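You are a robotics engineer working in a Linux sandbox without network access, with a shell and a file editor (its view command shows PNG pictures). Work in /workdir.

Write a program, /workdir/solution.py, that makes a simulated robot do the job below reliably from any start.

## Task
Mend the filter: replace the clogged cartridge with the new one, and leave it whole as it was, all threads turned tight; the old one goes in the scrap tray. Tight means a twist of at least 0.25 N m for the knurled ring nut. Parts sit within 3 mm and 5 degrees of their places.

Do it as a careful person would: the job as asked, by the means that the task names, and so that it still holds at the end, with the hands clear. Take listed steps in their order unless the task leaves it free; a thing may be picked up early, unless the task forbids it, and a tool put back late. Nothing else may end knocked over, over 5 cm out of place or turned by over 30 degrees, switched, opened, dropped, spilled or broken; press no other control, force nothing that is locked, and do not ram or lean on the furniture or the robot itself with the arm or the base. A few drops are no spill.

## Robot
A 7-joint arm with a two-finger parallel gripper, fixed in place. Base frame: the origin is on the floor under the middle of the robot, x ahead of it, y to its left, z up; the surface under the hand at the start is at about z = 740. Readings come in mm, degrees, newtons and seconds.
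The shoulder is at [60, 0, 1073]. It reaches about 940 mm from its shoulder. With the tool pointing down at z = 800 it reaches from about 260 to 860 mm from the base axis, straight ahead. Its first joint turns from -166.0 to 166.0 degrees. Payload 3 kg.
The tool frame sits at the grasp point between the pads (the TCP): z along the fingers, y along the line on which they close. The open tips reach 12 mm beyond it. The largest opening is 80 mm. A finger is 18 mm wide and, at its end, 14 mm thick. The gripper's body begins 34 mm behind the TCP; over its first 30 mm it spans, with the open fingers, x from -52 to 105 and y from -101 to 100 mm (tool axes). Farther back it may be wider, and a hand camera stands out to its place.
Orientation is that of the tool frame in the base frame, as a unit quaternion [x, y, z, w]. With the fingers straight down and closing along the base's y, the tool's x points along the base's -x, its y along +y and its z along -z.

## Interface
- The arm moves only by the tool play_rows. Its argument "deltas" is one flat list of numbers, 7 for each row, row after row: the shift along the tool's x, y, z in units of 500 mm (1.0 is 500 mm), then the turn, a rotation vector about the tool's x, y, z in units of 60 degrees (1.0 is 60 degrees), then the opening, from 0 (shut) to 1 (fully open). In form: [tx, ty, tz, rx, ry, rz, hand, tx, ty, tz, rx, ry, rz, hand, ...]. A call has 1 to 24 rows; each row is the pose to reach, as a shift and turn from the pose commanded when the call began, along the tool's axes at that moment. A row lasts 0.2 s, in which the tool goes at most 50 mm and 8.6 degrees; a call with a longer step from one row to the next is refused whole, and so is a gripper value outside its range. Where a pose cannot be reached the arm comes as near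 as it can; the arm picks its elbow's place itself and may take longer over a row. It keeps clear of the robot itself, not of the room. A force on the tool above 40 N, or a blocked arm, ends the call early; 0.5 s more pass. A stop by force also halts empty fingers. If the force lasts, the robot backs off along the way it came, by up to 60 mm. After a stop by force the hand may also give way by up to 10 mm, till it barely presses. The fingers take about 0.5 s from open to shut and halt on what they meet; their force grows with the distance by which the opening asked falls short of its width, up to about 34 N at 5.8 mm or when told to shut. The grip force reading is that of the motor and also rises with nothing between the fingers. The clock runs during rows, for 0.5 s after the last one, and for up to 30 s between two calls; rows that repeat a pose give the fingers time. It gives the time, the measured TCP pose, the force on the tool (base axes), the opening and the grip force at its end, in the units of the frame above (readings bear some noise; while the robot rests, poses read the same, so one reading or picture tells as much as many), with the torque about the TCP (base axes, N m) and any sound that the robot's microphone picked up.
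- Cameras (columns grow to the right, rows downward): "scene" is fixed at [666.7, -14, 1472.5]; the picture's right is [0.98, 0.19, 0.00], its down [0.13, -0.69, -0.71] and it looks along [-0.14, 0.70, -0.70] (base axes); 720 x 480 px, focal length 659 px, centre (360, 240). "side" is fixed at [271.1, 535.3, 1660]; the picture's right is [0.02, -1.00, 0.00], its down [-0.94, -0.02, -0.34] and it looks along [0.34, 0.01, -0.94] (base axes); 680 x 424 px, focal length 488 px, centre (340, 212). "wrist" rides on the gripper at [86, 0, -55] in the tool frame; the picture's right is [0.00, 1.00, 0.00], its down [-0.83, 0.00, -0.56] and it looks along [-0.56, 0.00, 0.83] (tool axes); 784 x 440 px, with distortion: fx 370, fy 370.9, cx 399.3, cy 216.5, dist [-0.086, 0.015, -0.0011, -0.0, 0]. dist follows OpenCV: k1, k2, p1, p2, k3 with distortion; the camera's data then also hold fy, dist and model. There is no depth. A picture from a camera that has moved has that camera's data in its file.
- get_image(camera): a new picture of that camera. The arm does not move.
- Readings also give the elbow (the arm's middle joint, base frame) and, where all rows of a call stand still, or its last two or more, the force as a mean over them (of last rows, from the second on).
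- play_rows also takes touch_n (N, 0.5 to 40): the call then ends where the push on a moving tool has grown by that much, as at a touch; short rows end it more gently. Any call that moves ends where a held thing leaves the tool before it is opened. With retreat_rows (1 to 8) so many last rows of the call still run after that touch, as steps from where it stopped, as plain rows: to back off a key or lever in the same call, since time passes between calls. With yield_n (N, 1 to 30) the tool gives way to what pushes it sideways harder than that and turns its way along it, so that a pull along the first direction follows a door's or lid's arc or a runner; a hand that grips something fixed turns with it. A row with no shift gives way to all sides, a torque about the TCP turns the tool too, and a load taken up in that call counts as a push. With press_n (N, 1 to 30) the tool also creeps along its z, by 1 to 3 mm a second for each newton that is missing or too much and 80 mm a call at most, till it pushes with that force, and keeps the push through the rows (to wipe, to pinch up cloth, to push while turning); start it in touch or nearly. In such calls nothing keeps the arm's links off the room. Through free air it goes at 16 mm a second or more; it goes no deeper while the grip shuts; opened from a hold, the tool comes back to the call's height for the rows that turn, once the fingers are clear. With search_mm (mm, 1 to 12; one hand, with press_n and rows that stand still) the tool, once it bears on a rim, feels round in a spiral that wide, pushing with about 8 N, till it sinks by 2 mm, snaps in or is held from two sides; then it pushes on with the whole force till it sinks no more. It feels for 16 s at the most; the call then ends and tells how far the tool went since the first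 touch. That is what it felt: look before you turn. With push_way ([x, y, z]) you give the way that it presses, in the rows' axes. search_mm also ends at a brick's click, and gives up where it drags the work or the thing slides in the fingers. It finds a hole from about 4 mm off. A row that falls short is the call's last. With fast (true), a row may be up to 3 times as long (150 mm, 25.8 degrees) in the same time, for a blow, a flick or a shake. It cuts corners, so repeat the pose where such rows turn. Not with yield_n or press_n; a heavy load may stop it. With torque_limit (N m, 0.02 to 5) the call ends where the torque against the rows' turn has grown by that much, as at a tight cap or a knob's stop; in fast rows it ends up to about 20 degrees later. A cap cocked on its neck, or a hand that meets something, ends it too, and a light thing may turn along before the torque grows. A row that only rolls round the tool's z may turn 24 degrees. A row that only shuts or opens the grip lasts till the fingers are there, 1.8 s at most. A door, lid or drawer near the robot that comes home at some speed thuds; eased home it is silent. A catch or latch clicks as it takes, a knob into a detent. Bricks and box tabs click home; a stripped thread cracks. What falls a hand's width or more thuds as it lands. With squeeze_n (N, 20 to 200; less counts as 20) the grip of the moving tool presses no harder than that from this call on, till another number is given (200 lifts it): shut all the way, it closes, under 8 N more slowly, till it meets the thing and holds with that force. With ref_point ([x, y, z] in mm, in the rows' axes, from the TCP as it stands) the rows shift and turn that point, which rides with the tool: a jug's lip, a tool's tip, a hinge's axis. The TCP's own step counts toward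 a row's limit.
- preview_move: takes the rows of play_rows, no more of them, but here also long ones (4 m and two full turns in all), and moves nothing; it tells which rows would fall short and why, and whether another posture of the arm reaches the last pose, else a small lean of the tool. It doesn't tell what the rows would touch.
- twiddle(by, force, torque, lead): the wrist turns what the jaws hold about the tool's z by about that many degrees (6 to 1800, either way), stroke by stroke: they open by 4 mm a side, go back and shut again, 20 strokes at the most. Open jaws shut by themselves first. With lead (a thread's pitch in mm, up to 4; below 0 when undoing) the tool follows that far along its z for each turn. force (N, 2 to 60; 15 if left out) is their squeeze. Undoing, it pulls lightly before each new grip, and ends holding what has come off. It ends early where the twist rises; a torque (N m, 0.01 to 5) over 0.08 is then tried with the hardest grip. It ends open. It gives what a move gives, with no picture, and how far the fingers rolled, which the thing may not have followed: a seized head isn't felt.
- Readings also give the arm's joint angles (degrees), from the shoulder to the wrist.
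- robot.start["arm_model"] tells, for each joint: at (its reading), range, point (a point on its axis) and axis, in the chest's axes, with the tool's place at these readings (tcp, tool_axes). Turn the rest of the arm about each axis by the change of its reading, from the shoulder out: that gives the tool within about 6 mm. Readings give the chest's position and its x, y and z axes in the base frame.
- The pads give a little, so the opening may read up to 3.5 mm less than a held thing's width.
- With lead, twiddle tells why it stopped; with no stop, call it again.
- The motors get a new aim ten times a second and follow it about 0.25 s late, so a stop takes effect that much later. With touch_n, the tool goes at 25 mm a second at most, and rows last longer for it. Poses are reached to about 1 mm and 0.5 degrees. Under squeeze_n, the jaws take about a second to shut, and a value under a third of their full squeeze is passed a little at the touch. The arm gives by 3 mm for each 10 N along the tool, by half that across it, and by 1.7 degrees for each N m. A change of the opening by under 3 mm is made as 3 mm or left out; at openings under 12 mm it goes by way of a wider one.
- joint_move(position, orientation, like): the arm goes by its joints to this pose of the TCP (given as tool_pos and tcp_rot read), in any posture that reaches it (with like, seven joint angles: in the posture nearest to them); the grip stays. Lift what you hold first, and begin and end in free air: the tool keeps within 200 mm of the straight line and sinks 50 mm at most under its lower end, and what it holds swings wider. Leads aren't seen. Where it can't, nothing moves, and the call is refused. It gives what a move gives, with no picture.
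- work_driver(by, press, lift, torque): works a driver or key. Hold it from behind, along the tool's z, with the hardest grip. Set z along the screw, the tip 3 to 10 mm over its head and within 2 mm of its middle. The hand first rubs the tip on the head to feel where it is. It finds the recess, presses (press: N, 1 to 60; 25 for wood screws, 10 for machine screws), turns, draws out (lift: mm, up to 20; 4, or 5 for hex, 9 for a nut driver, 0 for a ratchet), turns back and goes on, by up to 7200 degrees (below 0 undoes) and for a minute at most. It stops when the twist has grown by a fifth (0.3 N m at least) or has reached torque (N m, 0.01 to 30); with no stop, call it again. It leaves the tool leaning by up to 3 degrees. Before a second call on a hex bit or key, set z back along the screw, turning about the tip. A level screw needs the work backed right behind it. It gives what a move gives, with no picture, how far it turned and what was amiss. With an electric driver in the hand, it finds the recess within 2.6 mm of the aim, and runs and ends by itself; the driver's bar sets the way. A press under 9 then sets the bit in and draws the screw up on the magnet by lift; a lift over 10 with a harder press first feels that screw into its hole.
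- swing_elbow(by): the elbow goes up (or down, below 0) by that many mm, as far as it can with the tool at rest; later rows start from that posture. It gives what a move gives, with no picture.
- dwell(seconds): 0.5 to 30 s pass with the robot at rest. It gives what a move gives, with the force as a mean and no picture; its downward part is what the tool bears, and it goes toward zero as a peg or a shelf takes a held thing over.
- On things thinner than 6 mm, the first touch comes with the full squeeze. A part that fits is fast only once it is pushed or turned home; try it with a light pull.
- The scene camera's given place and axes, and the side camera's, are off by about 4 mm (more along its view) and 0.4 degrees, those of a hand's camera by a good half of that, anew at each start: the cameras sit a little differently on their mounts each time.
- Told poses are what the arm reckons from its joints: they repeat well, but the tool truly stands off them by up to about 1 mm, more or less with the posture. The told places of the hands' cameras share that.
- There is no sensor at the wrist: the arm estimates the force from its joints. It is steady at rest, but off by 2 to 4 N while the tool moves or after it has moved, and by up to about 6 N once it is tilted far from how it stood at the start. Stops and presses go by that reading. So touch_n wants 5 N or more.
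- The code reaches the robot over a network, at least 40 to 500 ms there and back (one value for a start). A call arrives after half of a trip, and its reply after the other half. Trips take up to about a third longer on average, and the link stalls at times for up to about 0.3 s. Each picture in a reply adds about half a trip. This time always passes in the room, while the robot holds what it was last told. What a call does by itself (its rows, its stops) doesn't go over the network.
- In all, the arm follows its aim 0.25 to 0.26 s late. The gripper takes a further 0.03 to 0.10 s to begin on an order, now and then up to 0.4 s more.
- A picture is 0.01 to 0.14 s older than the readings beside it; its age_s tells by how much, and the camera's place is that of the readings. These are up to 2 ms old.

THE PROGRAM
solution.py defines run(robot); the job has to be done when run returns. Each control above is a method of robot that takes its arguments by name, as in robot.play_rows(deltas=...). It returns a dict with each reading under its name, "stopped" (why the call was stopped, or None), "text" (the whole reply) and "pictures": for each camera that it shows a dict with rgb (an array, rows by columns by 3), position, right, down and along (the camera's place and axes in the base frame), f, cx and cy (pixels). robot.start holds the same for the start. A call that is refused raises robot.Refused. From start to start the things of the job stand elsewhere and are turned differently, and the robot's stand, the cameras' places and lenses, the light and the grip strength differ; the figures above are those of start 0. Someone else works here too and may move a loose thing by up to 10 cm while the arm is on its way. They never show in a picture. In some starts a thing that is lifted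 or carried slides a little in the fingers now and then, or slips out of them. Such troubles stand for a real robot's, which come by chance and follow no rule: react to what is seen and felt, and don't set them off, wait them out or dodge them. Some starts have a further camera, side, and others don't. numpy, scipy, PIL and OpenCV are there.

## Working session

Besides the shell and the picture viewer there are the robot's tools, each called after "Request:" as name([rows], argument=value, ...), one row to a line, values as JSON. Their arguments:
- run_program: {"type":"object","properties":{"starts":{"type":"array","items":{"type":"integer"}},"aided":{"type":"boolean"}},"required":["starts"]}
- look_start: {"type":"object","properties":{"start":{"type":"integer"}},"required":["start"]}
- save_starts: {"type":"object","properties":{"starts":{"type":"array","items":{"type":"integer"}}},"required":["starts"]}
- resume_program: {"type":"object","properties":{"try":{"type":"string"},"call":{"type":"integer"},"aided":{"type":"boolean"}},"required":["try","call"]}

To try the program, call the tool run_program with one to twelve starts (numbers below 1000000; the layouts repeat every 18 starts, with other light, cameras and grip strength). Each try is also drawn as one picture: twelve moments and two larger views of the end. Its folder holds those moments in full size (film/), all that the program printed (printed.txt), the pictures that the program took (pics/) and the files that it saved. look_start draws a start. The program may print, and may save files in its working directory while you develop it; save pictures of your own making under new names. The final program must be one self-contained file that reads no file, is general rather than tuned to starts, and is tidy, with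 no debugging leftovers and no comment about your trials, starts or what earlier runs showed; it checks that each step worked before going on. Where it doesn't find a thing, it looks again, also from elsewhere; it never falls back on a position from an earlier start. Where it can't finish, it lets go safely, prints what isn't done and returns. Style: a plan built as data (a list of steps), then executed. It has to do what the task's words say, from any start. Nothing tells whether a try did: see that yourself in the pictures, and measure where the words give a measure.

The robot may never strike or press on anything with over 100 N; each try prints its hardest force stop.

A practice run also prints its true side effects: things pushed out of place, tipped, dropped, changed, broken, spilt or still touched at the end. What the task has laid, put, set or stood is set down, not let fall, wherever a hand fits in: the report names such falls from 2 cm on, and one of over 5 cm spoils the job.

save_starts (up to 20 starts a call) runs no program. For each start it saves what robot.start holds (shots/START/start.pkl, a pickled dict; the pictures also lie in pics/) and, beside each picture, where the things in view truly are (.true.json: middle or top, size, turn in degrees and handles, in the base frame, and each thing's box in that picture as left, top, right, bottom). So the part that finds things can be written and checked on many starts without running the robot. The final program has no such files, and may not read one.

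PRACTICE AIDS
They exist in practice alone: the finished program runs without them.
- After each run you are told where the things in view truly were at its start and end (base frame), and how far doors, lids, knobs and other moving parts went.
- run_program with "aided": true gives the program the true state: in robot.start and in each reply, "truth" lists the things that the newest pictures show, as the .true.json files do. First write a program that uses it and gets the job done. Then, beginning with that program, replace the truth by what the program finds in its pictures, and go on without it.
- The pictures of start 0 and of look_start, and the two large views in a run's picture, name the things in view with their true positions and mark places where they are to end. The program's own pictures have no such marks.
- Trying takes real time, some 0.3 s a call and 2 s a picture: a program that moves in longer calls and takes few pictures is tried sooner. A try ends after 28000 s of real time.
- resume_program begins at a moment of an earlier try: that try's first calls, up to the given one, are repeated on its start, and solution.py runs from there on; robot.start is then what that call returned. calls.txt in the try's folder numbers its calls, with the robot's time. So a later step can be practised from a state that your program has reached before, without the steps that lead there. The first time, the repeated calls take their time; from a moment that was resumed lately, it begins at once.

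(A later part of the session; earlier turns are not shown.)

View /workdir/v/m.png

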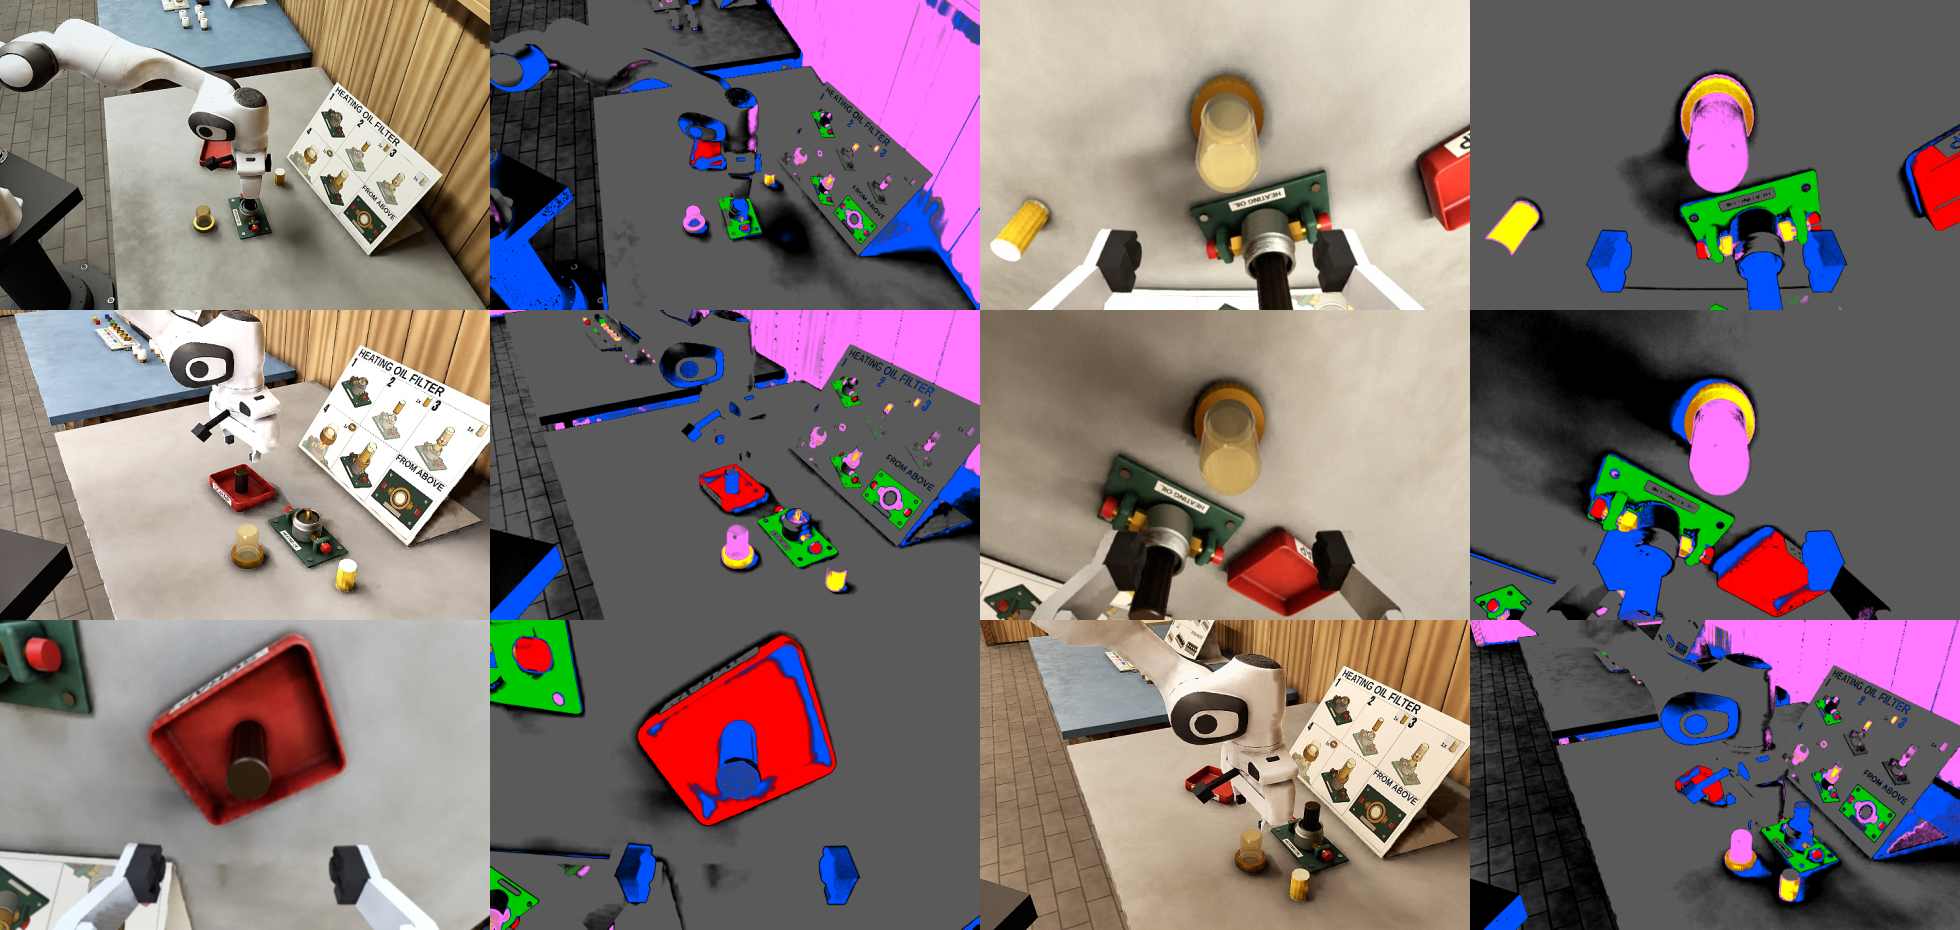

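```bash
cd /workdir && ls -la . src runs | head -100 && cat src/10_head.py src/20_arm.py
```

```text
.:
total 144
drwxr-xr-x  9 agent agent  4096 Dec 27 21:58 .
drwxr-xr-x 22 root  root   4096 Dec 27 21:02 ..
drwxr-xr-x  2 agent agent  4096 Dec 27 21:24 __pycache__
-rw-r--r--  1 agent agent  2487 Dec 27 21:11 base.py
-rwxr-xr-x  1 agent agent   125 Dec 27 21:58 build.sh
-rw-r--r--  1 agent agent   244 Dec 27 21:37 data.py
-rw-r--r--  1 agent agent  1073 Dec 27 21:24 dev.py
-rw-r--r--  1 agent agent   774 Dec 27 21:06 e1.py
-rw-r--r--  1 agent agent  1124 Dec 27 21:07 e2.py
-rw-r--r--  1 agent agent   869 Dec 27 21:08 k1.py
-rw-r--r--  1 agent agent  1670 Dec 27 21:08 kin.py
-rwxr-xr-x  1 agent agent   660 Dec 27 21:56 lg.sh
-rw-r--r--  1 agent agent 25746 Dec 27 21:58 lib.py
-rw-r--r--  1 agent agent     0 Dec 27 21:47 log.txt
-rw-r--r--  1 agent agent   632 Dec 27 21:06 mont.py
drwxr-xr-x  2 agent agent  4096 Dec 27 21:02 pics
drwxr-xr-x 25 agent agent  4096 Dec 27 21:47 runs
drwxr-xr-x 20 agent agent  4096 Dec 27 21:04 shots
-rw-r--r--  1 agent agent  1474 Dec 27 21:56 slides.py
-rw-r--r--  1 agent agent 24814 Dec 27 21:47 solution.py
drwxr-xr-x  2 agent agent  4096 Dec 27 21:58 src
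drwxr-xr-x  3 agent agent  4096 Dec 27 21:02 start0
-rw-r--r--  1 agent agent   576 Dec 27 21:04 summ.py
drwxr-xr-x  2 agent agent  4096 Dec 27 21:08 v
-rw-r--r--  1 agent agent  1666 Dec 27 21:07 vis.py

runs:
total 100
drwxr-xr-x 25 agent agent 4096 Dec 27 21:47 .
drwxr-xr-x  9 agent agent 4096 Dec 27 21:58 ..
drwxr-xr-x  4 agent agent 4096 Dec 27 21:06 002_start4
drwxr-xr-x  4 agent agent 4096 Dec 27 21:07 003_start4
drwxr-xr-x  4 agent agent 4096 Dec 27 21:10 004_start4
drwxr-xr-x  4 agent agent 4096 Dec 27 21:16 005_start4
drwxr-xr-x  4 agent agent 4096 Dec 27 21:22 006_start4
drwxr-xr-x  4 agent agent 4096 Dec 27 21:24 007_start4
drwxr-xr-x  4 agent agent 4096 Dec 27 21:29 008_start4
drwxr-xr-x  3 agent agent 4096 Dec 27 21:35 009_start4
drwxr-xr-x  4 agent agent 4096 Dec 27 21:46 010_start0
drwxr-xr-x  4 agent agent 4096 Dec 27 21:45 010_start1
drwxr-xr-x  4 agent agent 4096 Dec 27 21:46 010_start12
drwxr-xr-x  4 agent agent 4096 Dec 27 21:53 011_start10
drwxr-xr-x  4 agent agent 4096 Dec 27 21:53 011_start11
drwxr-xr-x  4 agent agent 4096 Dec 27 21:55 011_start12
drwxr-xr-x  4 agent agent 4096 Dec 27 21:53 011_start13
drwxr-xr-x  4 agent agent 4096 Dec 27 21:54 011_start16
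drwxr-xr-x  4 agent agent 4096 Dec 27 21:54 011_start2
drwxr-xr-x  4 agent agent 4096 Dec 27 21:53 011_start3
drwxr-xr-x  4 agent agent 4096 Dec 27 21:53 011_start5
drwxr-xr-x  4 agent agent 4096 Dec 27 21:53 011_start6
drwxr-xr-x  4 agent agent 4096 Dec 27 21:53 011_start7
drwxr-xr-x  4 agent agent 4096 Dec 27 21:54 011_start8
drwxr-xr-x  4 agent agent 4096 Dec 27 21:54 011_start9

src:
total 52
drwxr-xr-x 2 agent agent 4096 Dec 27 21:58 .
drwxr-xr-x 9 agent agent 4096 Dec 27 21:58 ..
-rw-r--r-- 1 agent agent 2485 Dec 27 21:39 10_head.py
-rw-r--r-- 1 agent agent 7269 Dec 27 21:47 20_arm.py
-rw-r--r-- 1 agent agent 6014 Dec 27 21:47 30_room.py
-rw-r--r-- 1 agent agent 9978 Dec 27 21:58 40_view.py
-rw-r--r-- 1 agent agent 7607 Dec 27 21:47 aided.py
-rw-r--r-- 1 agent agent 1439 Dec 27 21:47 dev_log.py
"""Replaces the clogged cartridge of a heating oil filter.

The dome stands too high for the fingers to reach the ring nut from above, so the hand takes the
nut at a slant and swings round the dome, stroke by stroke. The loose nut then rides on the dome's
flange, and both are lifted off and put back together.

Lengths are in mm, angles in degrees. A hand pose is (x, y, z, yaw, tilt): the fingers always close
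along a level line; yaw is the heading of the hand's camera side, and a tilt above zero leans the
fingers towards that side.
"""
from dataclasses import dataclass, field

import cv2
import numpy as np
from scipy.optimize import least_squares
from scipy.spatial.transform import Rotation

UP = np.array([0.0, 0.0, 1.0])

# The filter's parts; heights count from the bench.
PLATE = (150.0, 90.0, 6.0)
SEAT = 50.0
NECK_TOP = 58.0
SPIGOT_TOP = 72.0
NUT_RADIUS, NUT_HEIGHT = 30.0, 18.0
NUT_TIGHT = 53.0
PITCH, THREAD_LENGTH = 2.0, 11.0
DOME_RADIUS, DOME_HEIGHT = 21.0, 74.0
CARTRIDGE_RADIUS, CARTRIDGE_HEIGHT = 15.0, 55.0
TRAY = (130.0, 100.0, 28.0)
TRAY_FLOOR = 4.0
LEAFLET_WIDTH, LEAFLET_LENGTH, LEAFLET_LEAN = 420.0, 324.0, 35.0


class Trouble(Exception):
    """A step did not work; the plan may try it again."""


def heading(degrees):
    angle = np.radians(degrees)
    return np.array([np.cos(angle), np.sin(angle), 0.0])


def bearing(vector):
    return float(np.degrees(np.arctan2(vector[1], vector[0])))


def wrap(degrees):
    return (degrees + 180.0) % 360.0 - 180.0


def level_axes(yaw):
    return np.column_stack([heading(yaw), heading(yaw + 90.0), UP])


def hand_axes(pose):
    side, lean = heading(pose[3]), np.radians(pose[4])
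    x = side * np.cos(lean) + UP * np.sin(lean)
    z = side * np.sin(lean) - UP * np.cos(lean)
    return np.column_stack([x, np.cross(z, x), z])


def hand_pose(point, yaw, tilt=0.0):
    return np.array([point[0], point[1], point[2], yaw, tilt], float)


def raised(pose, by):
    return pose + np.array([0.0, 0.0, by, 0.0, 0.0])


def at_height(pose, z):
    return raised(pose, z - pose[2])


def ring(centre, axis, radius, count=24):
    first = np.cross(axis, UP if abs(axis[2]) < 0.9 else [1.0, 0.0, 0.0])
    first /= np.linalg.norm(first)
    angles = np.linspace(0.0, 2.0 * np.pi, count, endpoint=False)[:, None]
    return centre + radius * (np.cos(angles) * first + np.sin(angles) * np.cross(axis, first))


def box_corners(xs, ys, zs):
    return np.array([[x, y, z] for x in xs for y in ys for z in zs], float)


# ---------------------------------------------------------------- the arm

class Chain:
    """The arm's kinematics, to tell which poses it reaches and in which posture."""

    def __init__(self, reading):
        model, chest = reading["arm_model"], np.array(reading["chest position"])
        self.zero = np.array(model["at"])
        self.low, self.high = np.array(model["range"]).T
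        self.points = np.array(model["point"]) + chest
        self.axes = np.array(model["axis"]) / np.linalg.norm(model["axis"], axis=1)[:, None]
        self.tcp = np.array(model["tcp"]) + chest
        self.tool = Rotation.from_matrix(np.array(model["tool_axes"]).T).as_matrix()
        self.shoulder = self.points[0]

    def forward(self, joints):
        turns = Rotation.from_rotvec(self.axes * np.radians(joints - self.zero)[:, None]).as_matrix()
        turn, shift, points, axes = np.eye(3), np.zeros(3), [], []
        for point, axis, step in zip(self.points, self.axes, turns):
            points.append(turn @ point + shift)
            axes.append(turn @ axis)
            shift = shift + turn @ (point - step @ point)
            turn = turn @ step
        return turn @ self.tcp + shift, turn @ self.tool, np.array(points), np.array(axes)

    def solve(self, pose, joints):
        """The joint angles for a pose that lie nearest to the given ones, or None."""
        goal = hand_axes(pose)
        for _ in range(30):
            place, turn, points, axes = self.forward(joints)
            error = np.r_[(pose[:3] - place) / 300.0, Rotation.from_matrix(goal @ turn.T).as_rotvec()]
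            if np.abs(error).max() < 1e-3:
                return joints
            jacobian = np.vstack([np.cross(axes, place - points).T / 300.0, axes.T])
            step = jacobian.T @ np.linalg.solve(jacobian @ jacobian.T + 1e-4 * np.eye(6), error)
            step *= min(1.0, 0.3 / np.abs(step).max())
            joints = np.clip(joints + np.degrees(step), self.low, self.high)
        return None

    def radial(self, point):
        return bearing(np.asarray(point)[:3] - self.shoulder)

    def plain_yaw(self, point):
        """The yaw with the hand's camera towards the robot."""
        return self.radial(point) + 180.0

    def unwound(self, point, yaw):
        """The same yaw, counted so that the wrist can roll there from the plain yaw."""
        return self.radial(point) + 45.0 + (yaw - self.radial(point) - 45.0) % 360.0

    def reaches(self, poses, joints):
        """Whether the arm can go from the given joint angles through these poses."""
        for start, goal in zip(poses, poses[1:]):
            count = 1 + int(max(np.linalg.norm((goal - start)[:3]) / 40.0, np.hypot(*(goal - start)[3:]) / 12.0))
            for k in range(count):
                joints = self.solve(start + (goal - start) * (k + 1) / count, joints)
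                if joints is None or joints[3] < 42.0:
                    return False
        return True

    def posture(self, pose):
        """Joint angles for a pose, as the arm comes to it from pointing down; None if it cannot."""
        radial = self.radial(pose)
        joints = np.array([radial, 10.0, 0.0, 115.0, 0.0, 55.0, radial + 180.0 - pose[3]])
        if not self.low[6] + 15.0 < joints[6] < self.high[6] - 15.0:
            return None
        home = hand_pose(self.shoulder + 550.0 * heading(radial) - 120.0 * UP, pose[3])
        for share in np.linspace(0.0, 1.0, 3 + int(abs(pose[4]) / 10.0)):
            joints = self.solve(home + share * (pose - home), joints)
            if joints is None:
                return None
        spare = np.minimum(joints - self.low, self.high - joints).min()
        return joints if spare > 10.0 and joints[3] > 50.0 else None


class Arm:
    """Moves the hand through poses and keeps track of the pose that is commanded."""

    def __init__(self, robot):
        self.robot = robot
        self.reading = robot.start
        self.chain = Chain(robot.start)
        self.opening = min(80.0, robot.start["width"])
        self.trust_reading()

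    @property
    def place(self):
        return np.array(self.reading["tool_pos"], float)

    @property
    def axes(self):
        return Rotation.from_quat(self.reading["tcp_rot"]).as_matrix()

    @property
    def force(self):
        return np.array(self.reading["wrist_force"], float)

    @property
    def joints(self):
        return np.array(self.reading["joint angles"], float)

    @property
    def width(self):
        return self.reading["width"]

    def trust_reading(self):
        """Takes the measured pose as the commanded one, as after a stop."""
        axes = self.aim_axes = self.axes
        yaw = bearing(axes[:, 1]) + 90.0
        tilt = np.degrees(np.arctan2(axes[:, 2] @ heading(yaw), -axes[2, 2]))
        self.aim = hand_pose(self.place, self.chain.unwound(self.place, yaw), tilt)

    def play(self, rows, **options):
        """Runs (pose, opening) rows. Tells whether all of them ran."""
        for first in range(0, len(rows), 24):
            batch, deltas = rows[first:first + 24], []
            for pose, opening in batch:
                turn = Rotation.from_matrix(self.aim_axes.T @ hand_axes(pose)).as_rotvec(degrees=True)
                deltas += [*(self.aim_axes.T @ (pose[:3] - self.aim[:3]) / 500.0), *(turn / 60.0), opening / 80.0]
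            self.reading = self.robot.play_rows(deltas=[float(value) for value in deltas], **options)
            self.opening = batch[-1][1]
            LOG(self, 'play', batch[-1][0], options)
            if self.reading["stopped"] or "out of reach" in self.reading["text"]:
                self.trust_reading()
                return False
            self.aim = batch[-1][0].copy()
            self.aim_axes = hand_axes(self.aim)
        return True

    def follow(self, poses, step=30.0, **options):
        """Goes straight from pose to pose. Tells whether it came to the last one."""
        rows, last = [], self.aim
        for pose in poses:
            change = pose - last
            count = int(np.ceil(max(np.linalg.norm(change[:3]) / step, np.hypot(*change[3:]) / 7.0, 0.01)))
            rows += [(last + change * (k + 1) / count, self.opening) for k in range(count)]
            last = pose
        return self.play(rows, **options)

    def settle(self, pose):
        """Takes out what the hand is off from a pose in free air."""
        for _ in range(3):
            error = self.place - pose[:3]
            if np.linalg.norm(error) < 0.5:
                break
            self.aim[:3] += 0.8 * error
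            self.follow([pose])

    def set_opening(self, opening):
        self.play([(self.aim, opening)] * 2)

    def take_posture(self, pose):
        joints = self.chain.posture(pose)
        if joints is None:
            raise Trouble("a pose is out of the arm's reach")
        self.reading = self.robot.joint_move(
            position=pose[:3].tolist(), like=joints.tolist(),
            orientation=Rotation.from_matrix(hand_axes(pose)).as_quat().tolist())
        LOG(self, 'joint', pose, {})
        if self.reading["stopped"]:
            self.trust_reading()
            raise Trouble("the arm was stopped on its way")
        self.aim, self.aim_axes = pose.copy(), hand_axes(pose)
```

```bash
cd /workdir && cat src/30_room.py src/40_view.py
```

```text
# ---------------------------------------------------------------- what stands on the bench

@dataclass
class Fixture:
    """Something that rests flat on the bench: the middle of its foot, and its turn."""
    foot: np.ndarray
    yaw: float

    def local(self, points):
        return (points - self.foot) @ level_axes(self.yaw)

    def world(self, points):
        return np.asarray(points, float) @ level_axes(self.yaw).T + self.foot


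@dataclass
class Part:
    """A round part: the middle of its lower face, and the way to its upper one."""
    kind: str
    foot: np.ndarray
    axis: np.ndarray = field(default_factory=UP.copy)

    @property
    def radius(self):
        return {"dome": DOME_RADIUS, "nut": NUT_RADIUS}.get(self.kind, CARTRIDGE_RADIUS)

    @property
    def height(self):
        return {"dome": DOME_HEIGHT, "nut": NUT_HEIGHT}.get(self.kind, CARTRIDGE_HEIGHT)

    @property
    def lean(self):
        return float(np.degrees(np.arccos(np.clip(self.axis[2], -1.0, 1.0))))

    def along(self, distance):
        return self.foot + distance * self.axis

    def skin(self):
        steps = np.linspace(0.0, self.height, 4)
        return np.vstack([ring(self.along(step), self.axis, self.radius, 12) for step in steps])

    def distance(self, points):
        offset = points - self.along(self.height / 2.0)
        along = offset @ self.axis
        across = np.linalg.norm(offset - along[..., None] * self.axis, axis=-1)
        return outside(np.stack([across - self.radius, np.abs(along) - self.height / 2.0], axis=-1))

    def in_hand(self, place, axes):
        return Part(self.kind, (self.foot - place) @ axes, self.axis @ axes)

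    def in_room(self, place, axes):
        return Part(self.kind, place + axes @ self.foot, axes @ self.axis)


def outside(excess):
    """The signed distance from a shape, from how far a point lies beyond each of its faces."""
    return np.linalg.norm(np.maximum(excess, 0.0), axis=-1) + np.minimum(excess.max(axis=-1), 0.0)


def block_distance(local, length, width, height):
    return outside(np.abs(local - [0.0, 0.0, height / 2.0]) - np.array([length, width, height]) / 2.0)


def hand_skin(opening):
    """Points on the hand's surface, in the tool frame."""
    reach = opening / 2.0
    pads = box_corners((-9, 0, 9), (reach, reach + 7, reach + 14), (-6, 3, 12))
    roots = box_corners((-10, 10), (reach + 14, reach + 27), (-34, -22))
    fingers = np.vstack([pads, roots])
    across = np.linspace(-102.0, 102.0, 18)
    return np.vstack([
        fingers, fingers * [1, -1, 1],
        box_corners((-17, 0, 17), across, [-34]),
        box_corners((-23, 23), across, [-55]),
        box_corners((-29, 29), across, (-78, -100)),
        box_corners((-35, 35), across[::3], (-125, -150)),
        box_corners((-53, -40), (-18, 0, 18), (-43, -62, -82)),
        [(x, y, z) for x, z in ((96, -47), (110, -68), (89, -83), (73, -62), (84, -54), (103, -57))
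         for y in (-14, 0, 14)],
        [(x, 0, -104 + 0.5 * x) for x in (35, 48, 60)],
        *[ring(np.array([0.0, 0.0, z]), UP, radius, 12) for z, radius in ((-110, 46), (-160, 50), (-210, 60))]])


class Room:
    """Where things are, and how far the hand stays from them."""

    def __init__(self):
        self.filter = self.tray = self.leaflet = None
        self.parts = {}

    @property
    def bench(self):
        return self.filter.foot[2]

    def on_axis(self, height):
        return self.filter.foot + height * UP

    def distance(self, points, ignore=()):
        local = self.filter.local(points)
        across = np.hypot(local[..., 0], local[..., 1])
        gaps = [block_distance(local, *PLATE[:2], PLATE[2] + 4.0), block_distance(local, 146.0, 32.0, 32.0),
                outside(np.stack([across - 29.0, local[..., 2] - NECK_TOP], axis=-1)),
                outside(np.stack([across - 8.0, local[..., 2] - SPIGOT_TOP], axis=-1))]
        if "bench" not in ignore:
            gaps.append(local[..., 2])
        if self.tray and "tray" not in ignore:
            local = self.tray.local(points)
            hollow = outside(np.abs(local[..., :2]) - np.array(TRAY[:2]) / 2.0 + 6.0)
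            gaps.append(np.maximum(block_distance(local, *TRAY), hollow))
        if self.leaflet:
            x, y, z = np.moveaxis(self.leaflet.local(points), -1, 0)
            sine, cosine = np.sin(np.radians(LEAFLET_LEAN)), np.cos(np.radians(LEAFLET_LEAN))
            gaps.append(outside(np.stack([np.abs(x) - LEAFLET_WIDTH / 2.0, z * sine - y * cosine,
                                          z - LEAFLET_LENGTH * cosine], axis=-1)) - 8.0)
        gaps += [part.distance(points) for kind, part in self.parts.items() if kind not in ignore]
        return np.min(gaps, axis=0)

    def clearance(self, pose, skin, ignore=()):
        return float(self.distance(skin @ hand_axes(pose).T + pose[:3], ignore).min())

    def route(self, start, goal, skin, margin):
        """Poses from above start to above goal, as low as keeps the margin from everything."""
        change = goal - start
        count = int(np.ceil(max(np.hypot(*change[:2]) / 12.0, np.hypot(*change[3:]) / 6.0, 1.0)))
        poses = start + np.linspace(0.0, 1.0, count + 1)[:, None] * change
        heights = self.bench + np.arange(15.0, 400.0, 10.0)
        floor = []
        for pose in poses:
            points = skin @ hand_axes(pose).T + pose[:3] * [1, 1, 0]
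            tight = self.distance(points + heights[:, None, None] * UP).min(axis=1) < margin
            floor.append(heights[min(np.flatnonzero(tight).max(initial=-1) + 1, len(heights) - 1)])
        floor = np.maximum(floor, min(start[2], goal[2]))
        floor = np.maximum(floor, np.maximum(np.r_[floor[1:], floor[-1]], np.r_[floor[0], floor[:-1]]))
        poses[:, 2] = np.minimum(np.maximum.accumulate(floor), np.maximum.accumulate(floor[::-1])[::-1])
        keep = [0] + [k for k in range(1, count) if abs(poses[k - 1, 2] + poses[k + 1, 2] - 2 * poses[k, 2]) > 1e-6] + [count]
        return [*poses[keep], goal]


# ---------------------------------------------------------------- pictures

def above(values, level, softness):
    return np.clip((values - level) / (2.0 * softness) + 0.5, 0.0, 1.0)


def sample(image, pixels):
    pixels = np.asarray(pixels, np.float32)
    flat = pixels.reshape(-1, pixels.shape[-2], 2)
    values = cv2.remap(image, flat[..., 0], flat[..., 1], cv2.INTER_LINEAR, borderMode=cv2.BORDER_REPLICATE)
    return values.reshape(pixels.shape[:-1] + image.shape[2:])


def outline(pixels):
    """The convex outline of pixels, clockwise in the picture."""
    return pixels[cv2.convexHull(pixels.astype(np.float32), returnPoints=False)[:, 0]]


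def colour_shares(rgb):
    """How much each pixel looks like each of the materials, after a white balance on the greys."""
    grey = rgb[(rgb.min(axis=2) > 60.0) & (rgb.max(axis=2) < np.minimum(245.0, 1.45 * rgb.min(axis=2)))]
    white = np.median(grey / grey.mean(axis=1, keepdims=True), axis=0) if len(grey) > 500 else np.ones(3)
    red, green, blue = cv2.split(cv2.GaussianBlur(rgb / white.astype(np.float32), (0, 0), 0.7) + 3.0)
    light = np.maximum(np.maximum(red, green), blue)
    yellowness, hue = 1.0 - blue / green, green / red
    dark = 1.0 - above(light, 62.0, 14.0)
    warm = above(red / green, 0.97, 0.03) * above(yellowness / np.maximum(1.0 - hue, 0.02), 0.8, 0.15)
    strong = warm * above(yellowness, 0.54, 0.08) * above(light, 42.0, 10.0)
    return {
        "green": above(1.0 - red / green, 0.13, 0.05) * above(yellowness, 0.0, 0.04) * above(light, 20.0, 8.0),
        "red": above(red / green, 2.0, 0.3) * (1.0 - above(yellowness, 0.5, 0.08)) * above(light, 70.0, 15.0),
        "yellow": strong * above(hue, 0.64, 0.04) * above(light, 75.0, 15.0),
        "brass": strong,
        "amber": warm * above(yellowness, 0.2, 0.05) * (1.0 - strong) * (1.0 - dark),
        "dark": dark * above(red / green, 0.92, 0.05) * (1.0 - strong),
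        "pale": above(np.minimum(np.minimum(red, green), blue), 120.0, 25.0),
    }


class View:
    """One picture with its camera. The mount is how far the camera sits off its told place."""

    def __init__(self, picture, mount=np.zeros(6)):
        self.rgb = picture["rgb"].astype(np.float32)
        self.size = np.array(self.rgb.shape[1::-1])
        self.told_place = np.array(picture["position"], float)
        self.told_axes = np.column_stack([picture["right"], picture["down"], picture["along"]])
        self.focal = np.array([picture["f"], picture.get("fy", picture["f"])])
        self.centre = np.array([picture["cx"], picture["cy"]])
        self.distortion = np.array(picture.get("dist", np.zeros(5)), float)
        self.share = colour_shares(self.rgb)
        self.hidden = np.zeros(self.rgb.shape[:2], np.uint8)
        self.set_mount(mount)

    def set_mount(self, mount):
        self.place = self.told_place + self.told_axes @ mount[:3]
        self.axes = self.told_axes @ cv2.Rodrigues(np.radians(mount[3:]))[0]

    def project(self, points):
        local = (points - self.place) @ self.axes
        flat = local[..., :2] / np.maximum(local[..., 2:], 1.0)
        flat = flat / np.maximum(np.linalg.norm(flat, axis=-1, keepdims=True) / 3.0, 1.0)
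        k1, k2, p1, p2, k3 = self.distortion
        x, y = flat[..., 0], flat[..., 1]
        square = np.minimum(x * x + y * y, 2.5)
        gain = 1.0 + square * (k1 + square * (k2 + square * k3))
        bent = np.stack([x * gain + 2.0 * p1 * x * y + p2 * (square + 2.0 * x * x),
                         y * gain + 2.0 * p2 * x * y + p1 * (square + 2.0 * y * y)], axis=-1)
        return bent * self.focal + self.centre

    def on_level(self, pixels, z):
        """Where the rays through these pixels meet the height z."""
        flat = cv2.undistortPoints(((np.reshape(pixels, (-1, 1, 2)) - self.centre) / self.focal),
                                   np.eye(3), self.distortion)[:, 0]
        rays = np.column_stack([flat, np.ones(len(flat))]) @ self.axes.T
        return self.place + rays * ((z - self.place[2]) / np.minimum(rays[:, 2:], -1e-3))

    def shows(self, pixels):
        inside = np.all((pixels > 1.0) & (pixels < self.size - 2.0), axis=-1)
        return inside & (sample(self.hidden, pixels) == 0)

    def covered(self, solids, grow=0):
        """The mask of the pixels that convex solids cover."""
        mask = np.zeros_like(self.hidden)
        for solid in solids:
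            solid = solid[(solid - self.place) @ self.axes[:, 2] > 20.0]
            if len(solid) > 2:
                cv2.fillConvexPoly(mask, np.round(outline(self.project(solid))).astype(np.int32), 1)
        return cv2.dilate(mask, np.ones((2 * grow + 1, 2 * grow + 1), np.uint8))

    def blobs(self, share, least, join=2):
        """The pixels of each patch of a colour, largest first."""
        mask = cv2.morphologyEx(((share > 0.5) & (self.hidden == 0)).astype(np.uint8), cv2.MORPH_OPEN, np.ones((2, 2)))
        count, labels = cv2.connectedComponents(cv2.dilate(mask, np.ones((2 * join + 1, 2 * join + 1), np.uint8)))
        labels *= mask
        areas = np.bincount(labels.ravel(), minlength=count)
        order = [k for k in np.argsort(-areas) if k > 0 and areas[k] >= least][:8]
        return [np.argwhere(labels == k)[:, ::-1].astype(float) for k in order]


class Tally:
    """Sums a picture's votes for a colour, and the area that can vote, inside convex outlines."""

    def __init__(self, view, share, mute=0.0):
        self.view = view
        weight = (1.0 - view.hidden) * (1.0 - mute)
        layers = np.dstack([(2.0 * share - 1.0) * weight, weight]).astype(np.float32)
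        self.sums = np.pad(np.cumsum(layers, axis=1), ((1, 1), (1, 0), (0, 0)))

    def inside(self, solid, scale=1.0):
        corners = outline(self.view.project(solid))
        corners = corners.mean(axis=0) + scale * (corners - corners.mean(axis=0))
        steps = np.roll(corners, -1, axis=0) - corners
        count = 2 + 160 // len(corners)
        points = corners[:, None] + steps[:, None] * ((np.arange(count) + 0.5) / count)[:, None]
        return (sample(self.sums, points + [0.5, 1.0]).mean(axis=1) * steps[:, 1:]).sum(axis=0)


def climb(score, start, steps, rounds=5):
    """Pattern search for the best score; the steps are halved from round to round."""
    best, value = np.array(start, float), score(np.array(start, float))
    moves = np.diag(np.asarray(steps, float))
    for _ in range(rounds):
        for _ in range(12):
            before = value
            for move in np.vstack([moves, -moves]):
                trial = score(best + move)
                if trial > value:
                    best, value = best + move, trial
            if value == before:
                break
        moves /= 2.0
    return best, value


def find_edges(view, solid, share, reach):
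    """Matches a convex solid's outline to colour steps with the share inside and none outside.

    Gives the two corners and the fraction between them of each matched point, its normal, and the
    pixel at which the step was found.
    """
    pixels = view.project(solid)
    order = cv2.convexHull(pixels.astype(np.float32), returnPoints=False)[:, 0]
    starts, ends = order, np.roll(order, -1)
    counts = np.maximum(np.linalg.norm(pixels[ends] - pixels[starts], axis=1) / 4.0, 1.0).astype(int)
    starts, ends = np.repeat(starts, counts), np.repeat(ends, counts)
    fraction = np.concatenate([(np.arange(count) + 0.5) / count for count in counts])[:, None]
    points = view.project(solid[starts] * (1.0 - fraction) + solid[ends] * fraction)
    tangents = pixels[ends] - pixels[starts]
    normals = tangents[:, ::-1] * [1.0, -1.0] / np.maximum(np.linalg.norm(tangents, axis=1, keepdims=True), 1e-9)
    offsets = np.arange(-reach - 3.0, reach + 3.1, 0.5)
    probes = points[:, None] + normals[:, None] * offsets[:, None]
    colours, shares = sample(view.rgb, probes), sample(share, probes)
    middle = np.arange(6, len(offsets) - 6)
    slope = np.linalg.norm(colours[:, middle + 1] - colours[:, middle - 1], axis=2)
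    drop = np.maximum(shares[:, middle - 4], shares[:, middle - 6]) - np.minimum(shares[:, middle + 4], shares[:, middle + 6])
    peak = np.argmax(slope * np.clip(drop, 0.0, None) / (1.0 + (offsets[middle] / reach) ** 2), axis=1)
    weights = slope ** 3 * (np.abs(np.arange(len(middle)) - peak[:, None]) <= 3) + 1e-9
    found = (weights * offsets[middle]).sum(axis=1) / weights.sum(axis=1)
    rows = np.arange(len(peak))
    good = (drop[rows, peak] > 0.6) & (slope[rows, peak] > 6.0) & view.shows(probes).all(axis=1)
    return starts[good], ends[good], fraction[good], normals[good], (points + normals * found[:, None])[good]


def fit_edges(views, shapes, start, spread, reaches=(6.0, 3.0, 2.0)):
    """Fits values so that the outlines in shapes(values, view) lie on the pictures' edges.

    shapes gives (solid, share) pairs; spread is how far each value may be from its start.
    Returns the values and the number of edge points that agree with them.
    """
    start = values = np.array(start, float)
    agreeing = 0
    for reach in reaches:
        matches = [[find_edges(view, solid, share, reach) for solid, share in shapes(values, view)] for view in views]

        def misfit(trial):
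            errors = [(trial - start) / spread]
            for view, found in zip(views, matches):
                for (solid, _), (starts, ends, fraction, normals, pixels) in zip(shapes(trial, view), found):
                    points = solid[starts] * (1.0 - fraction) + solid[ends] * fraction
                    errors.append(((view.project(points) - pixels) * normals).sum(axis=1))
            return np.concatenate(errors)

        shift = least_squares(lambda change: misfit(values + change), np.zeros(len(start)),
                              loss="soft_l1", f_scale=0.7, x_scale=spread, max_nfev=15)
        values, agreeing = values + shift.x, int((np.abs(shift.fun[len(start):]) < 1.2).sum())
    return values, agreeing
```

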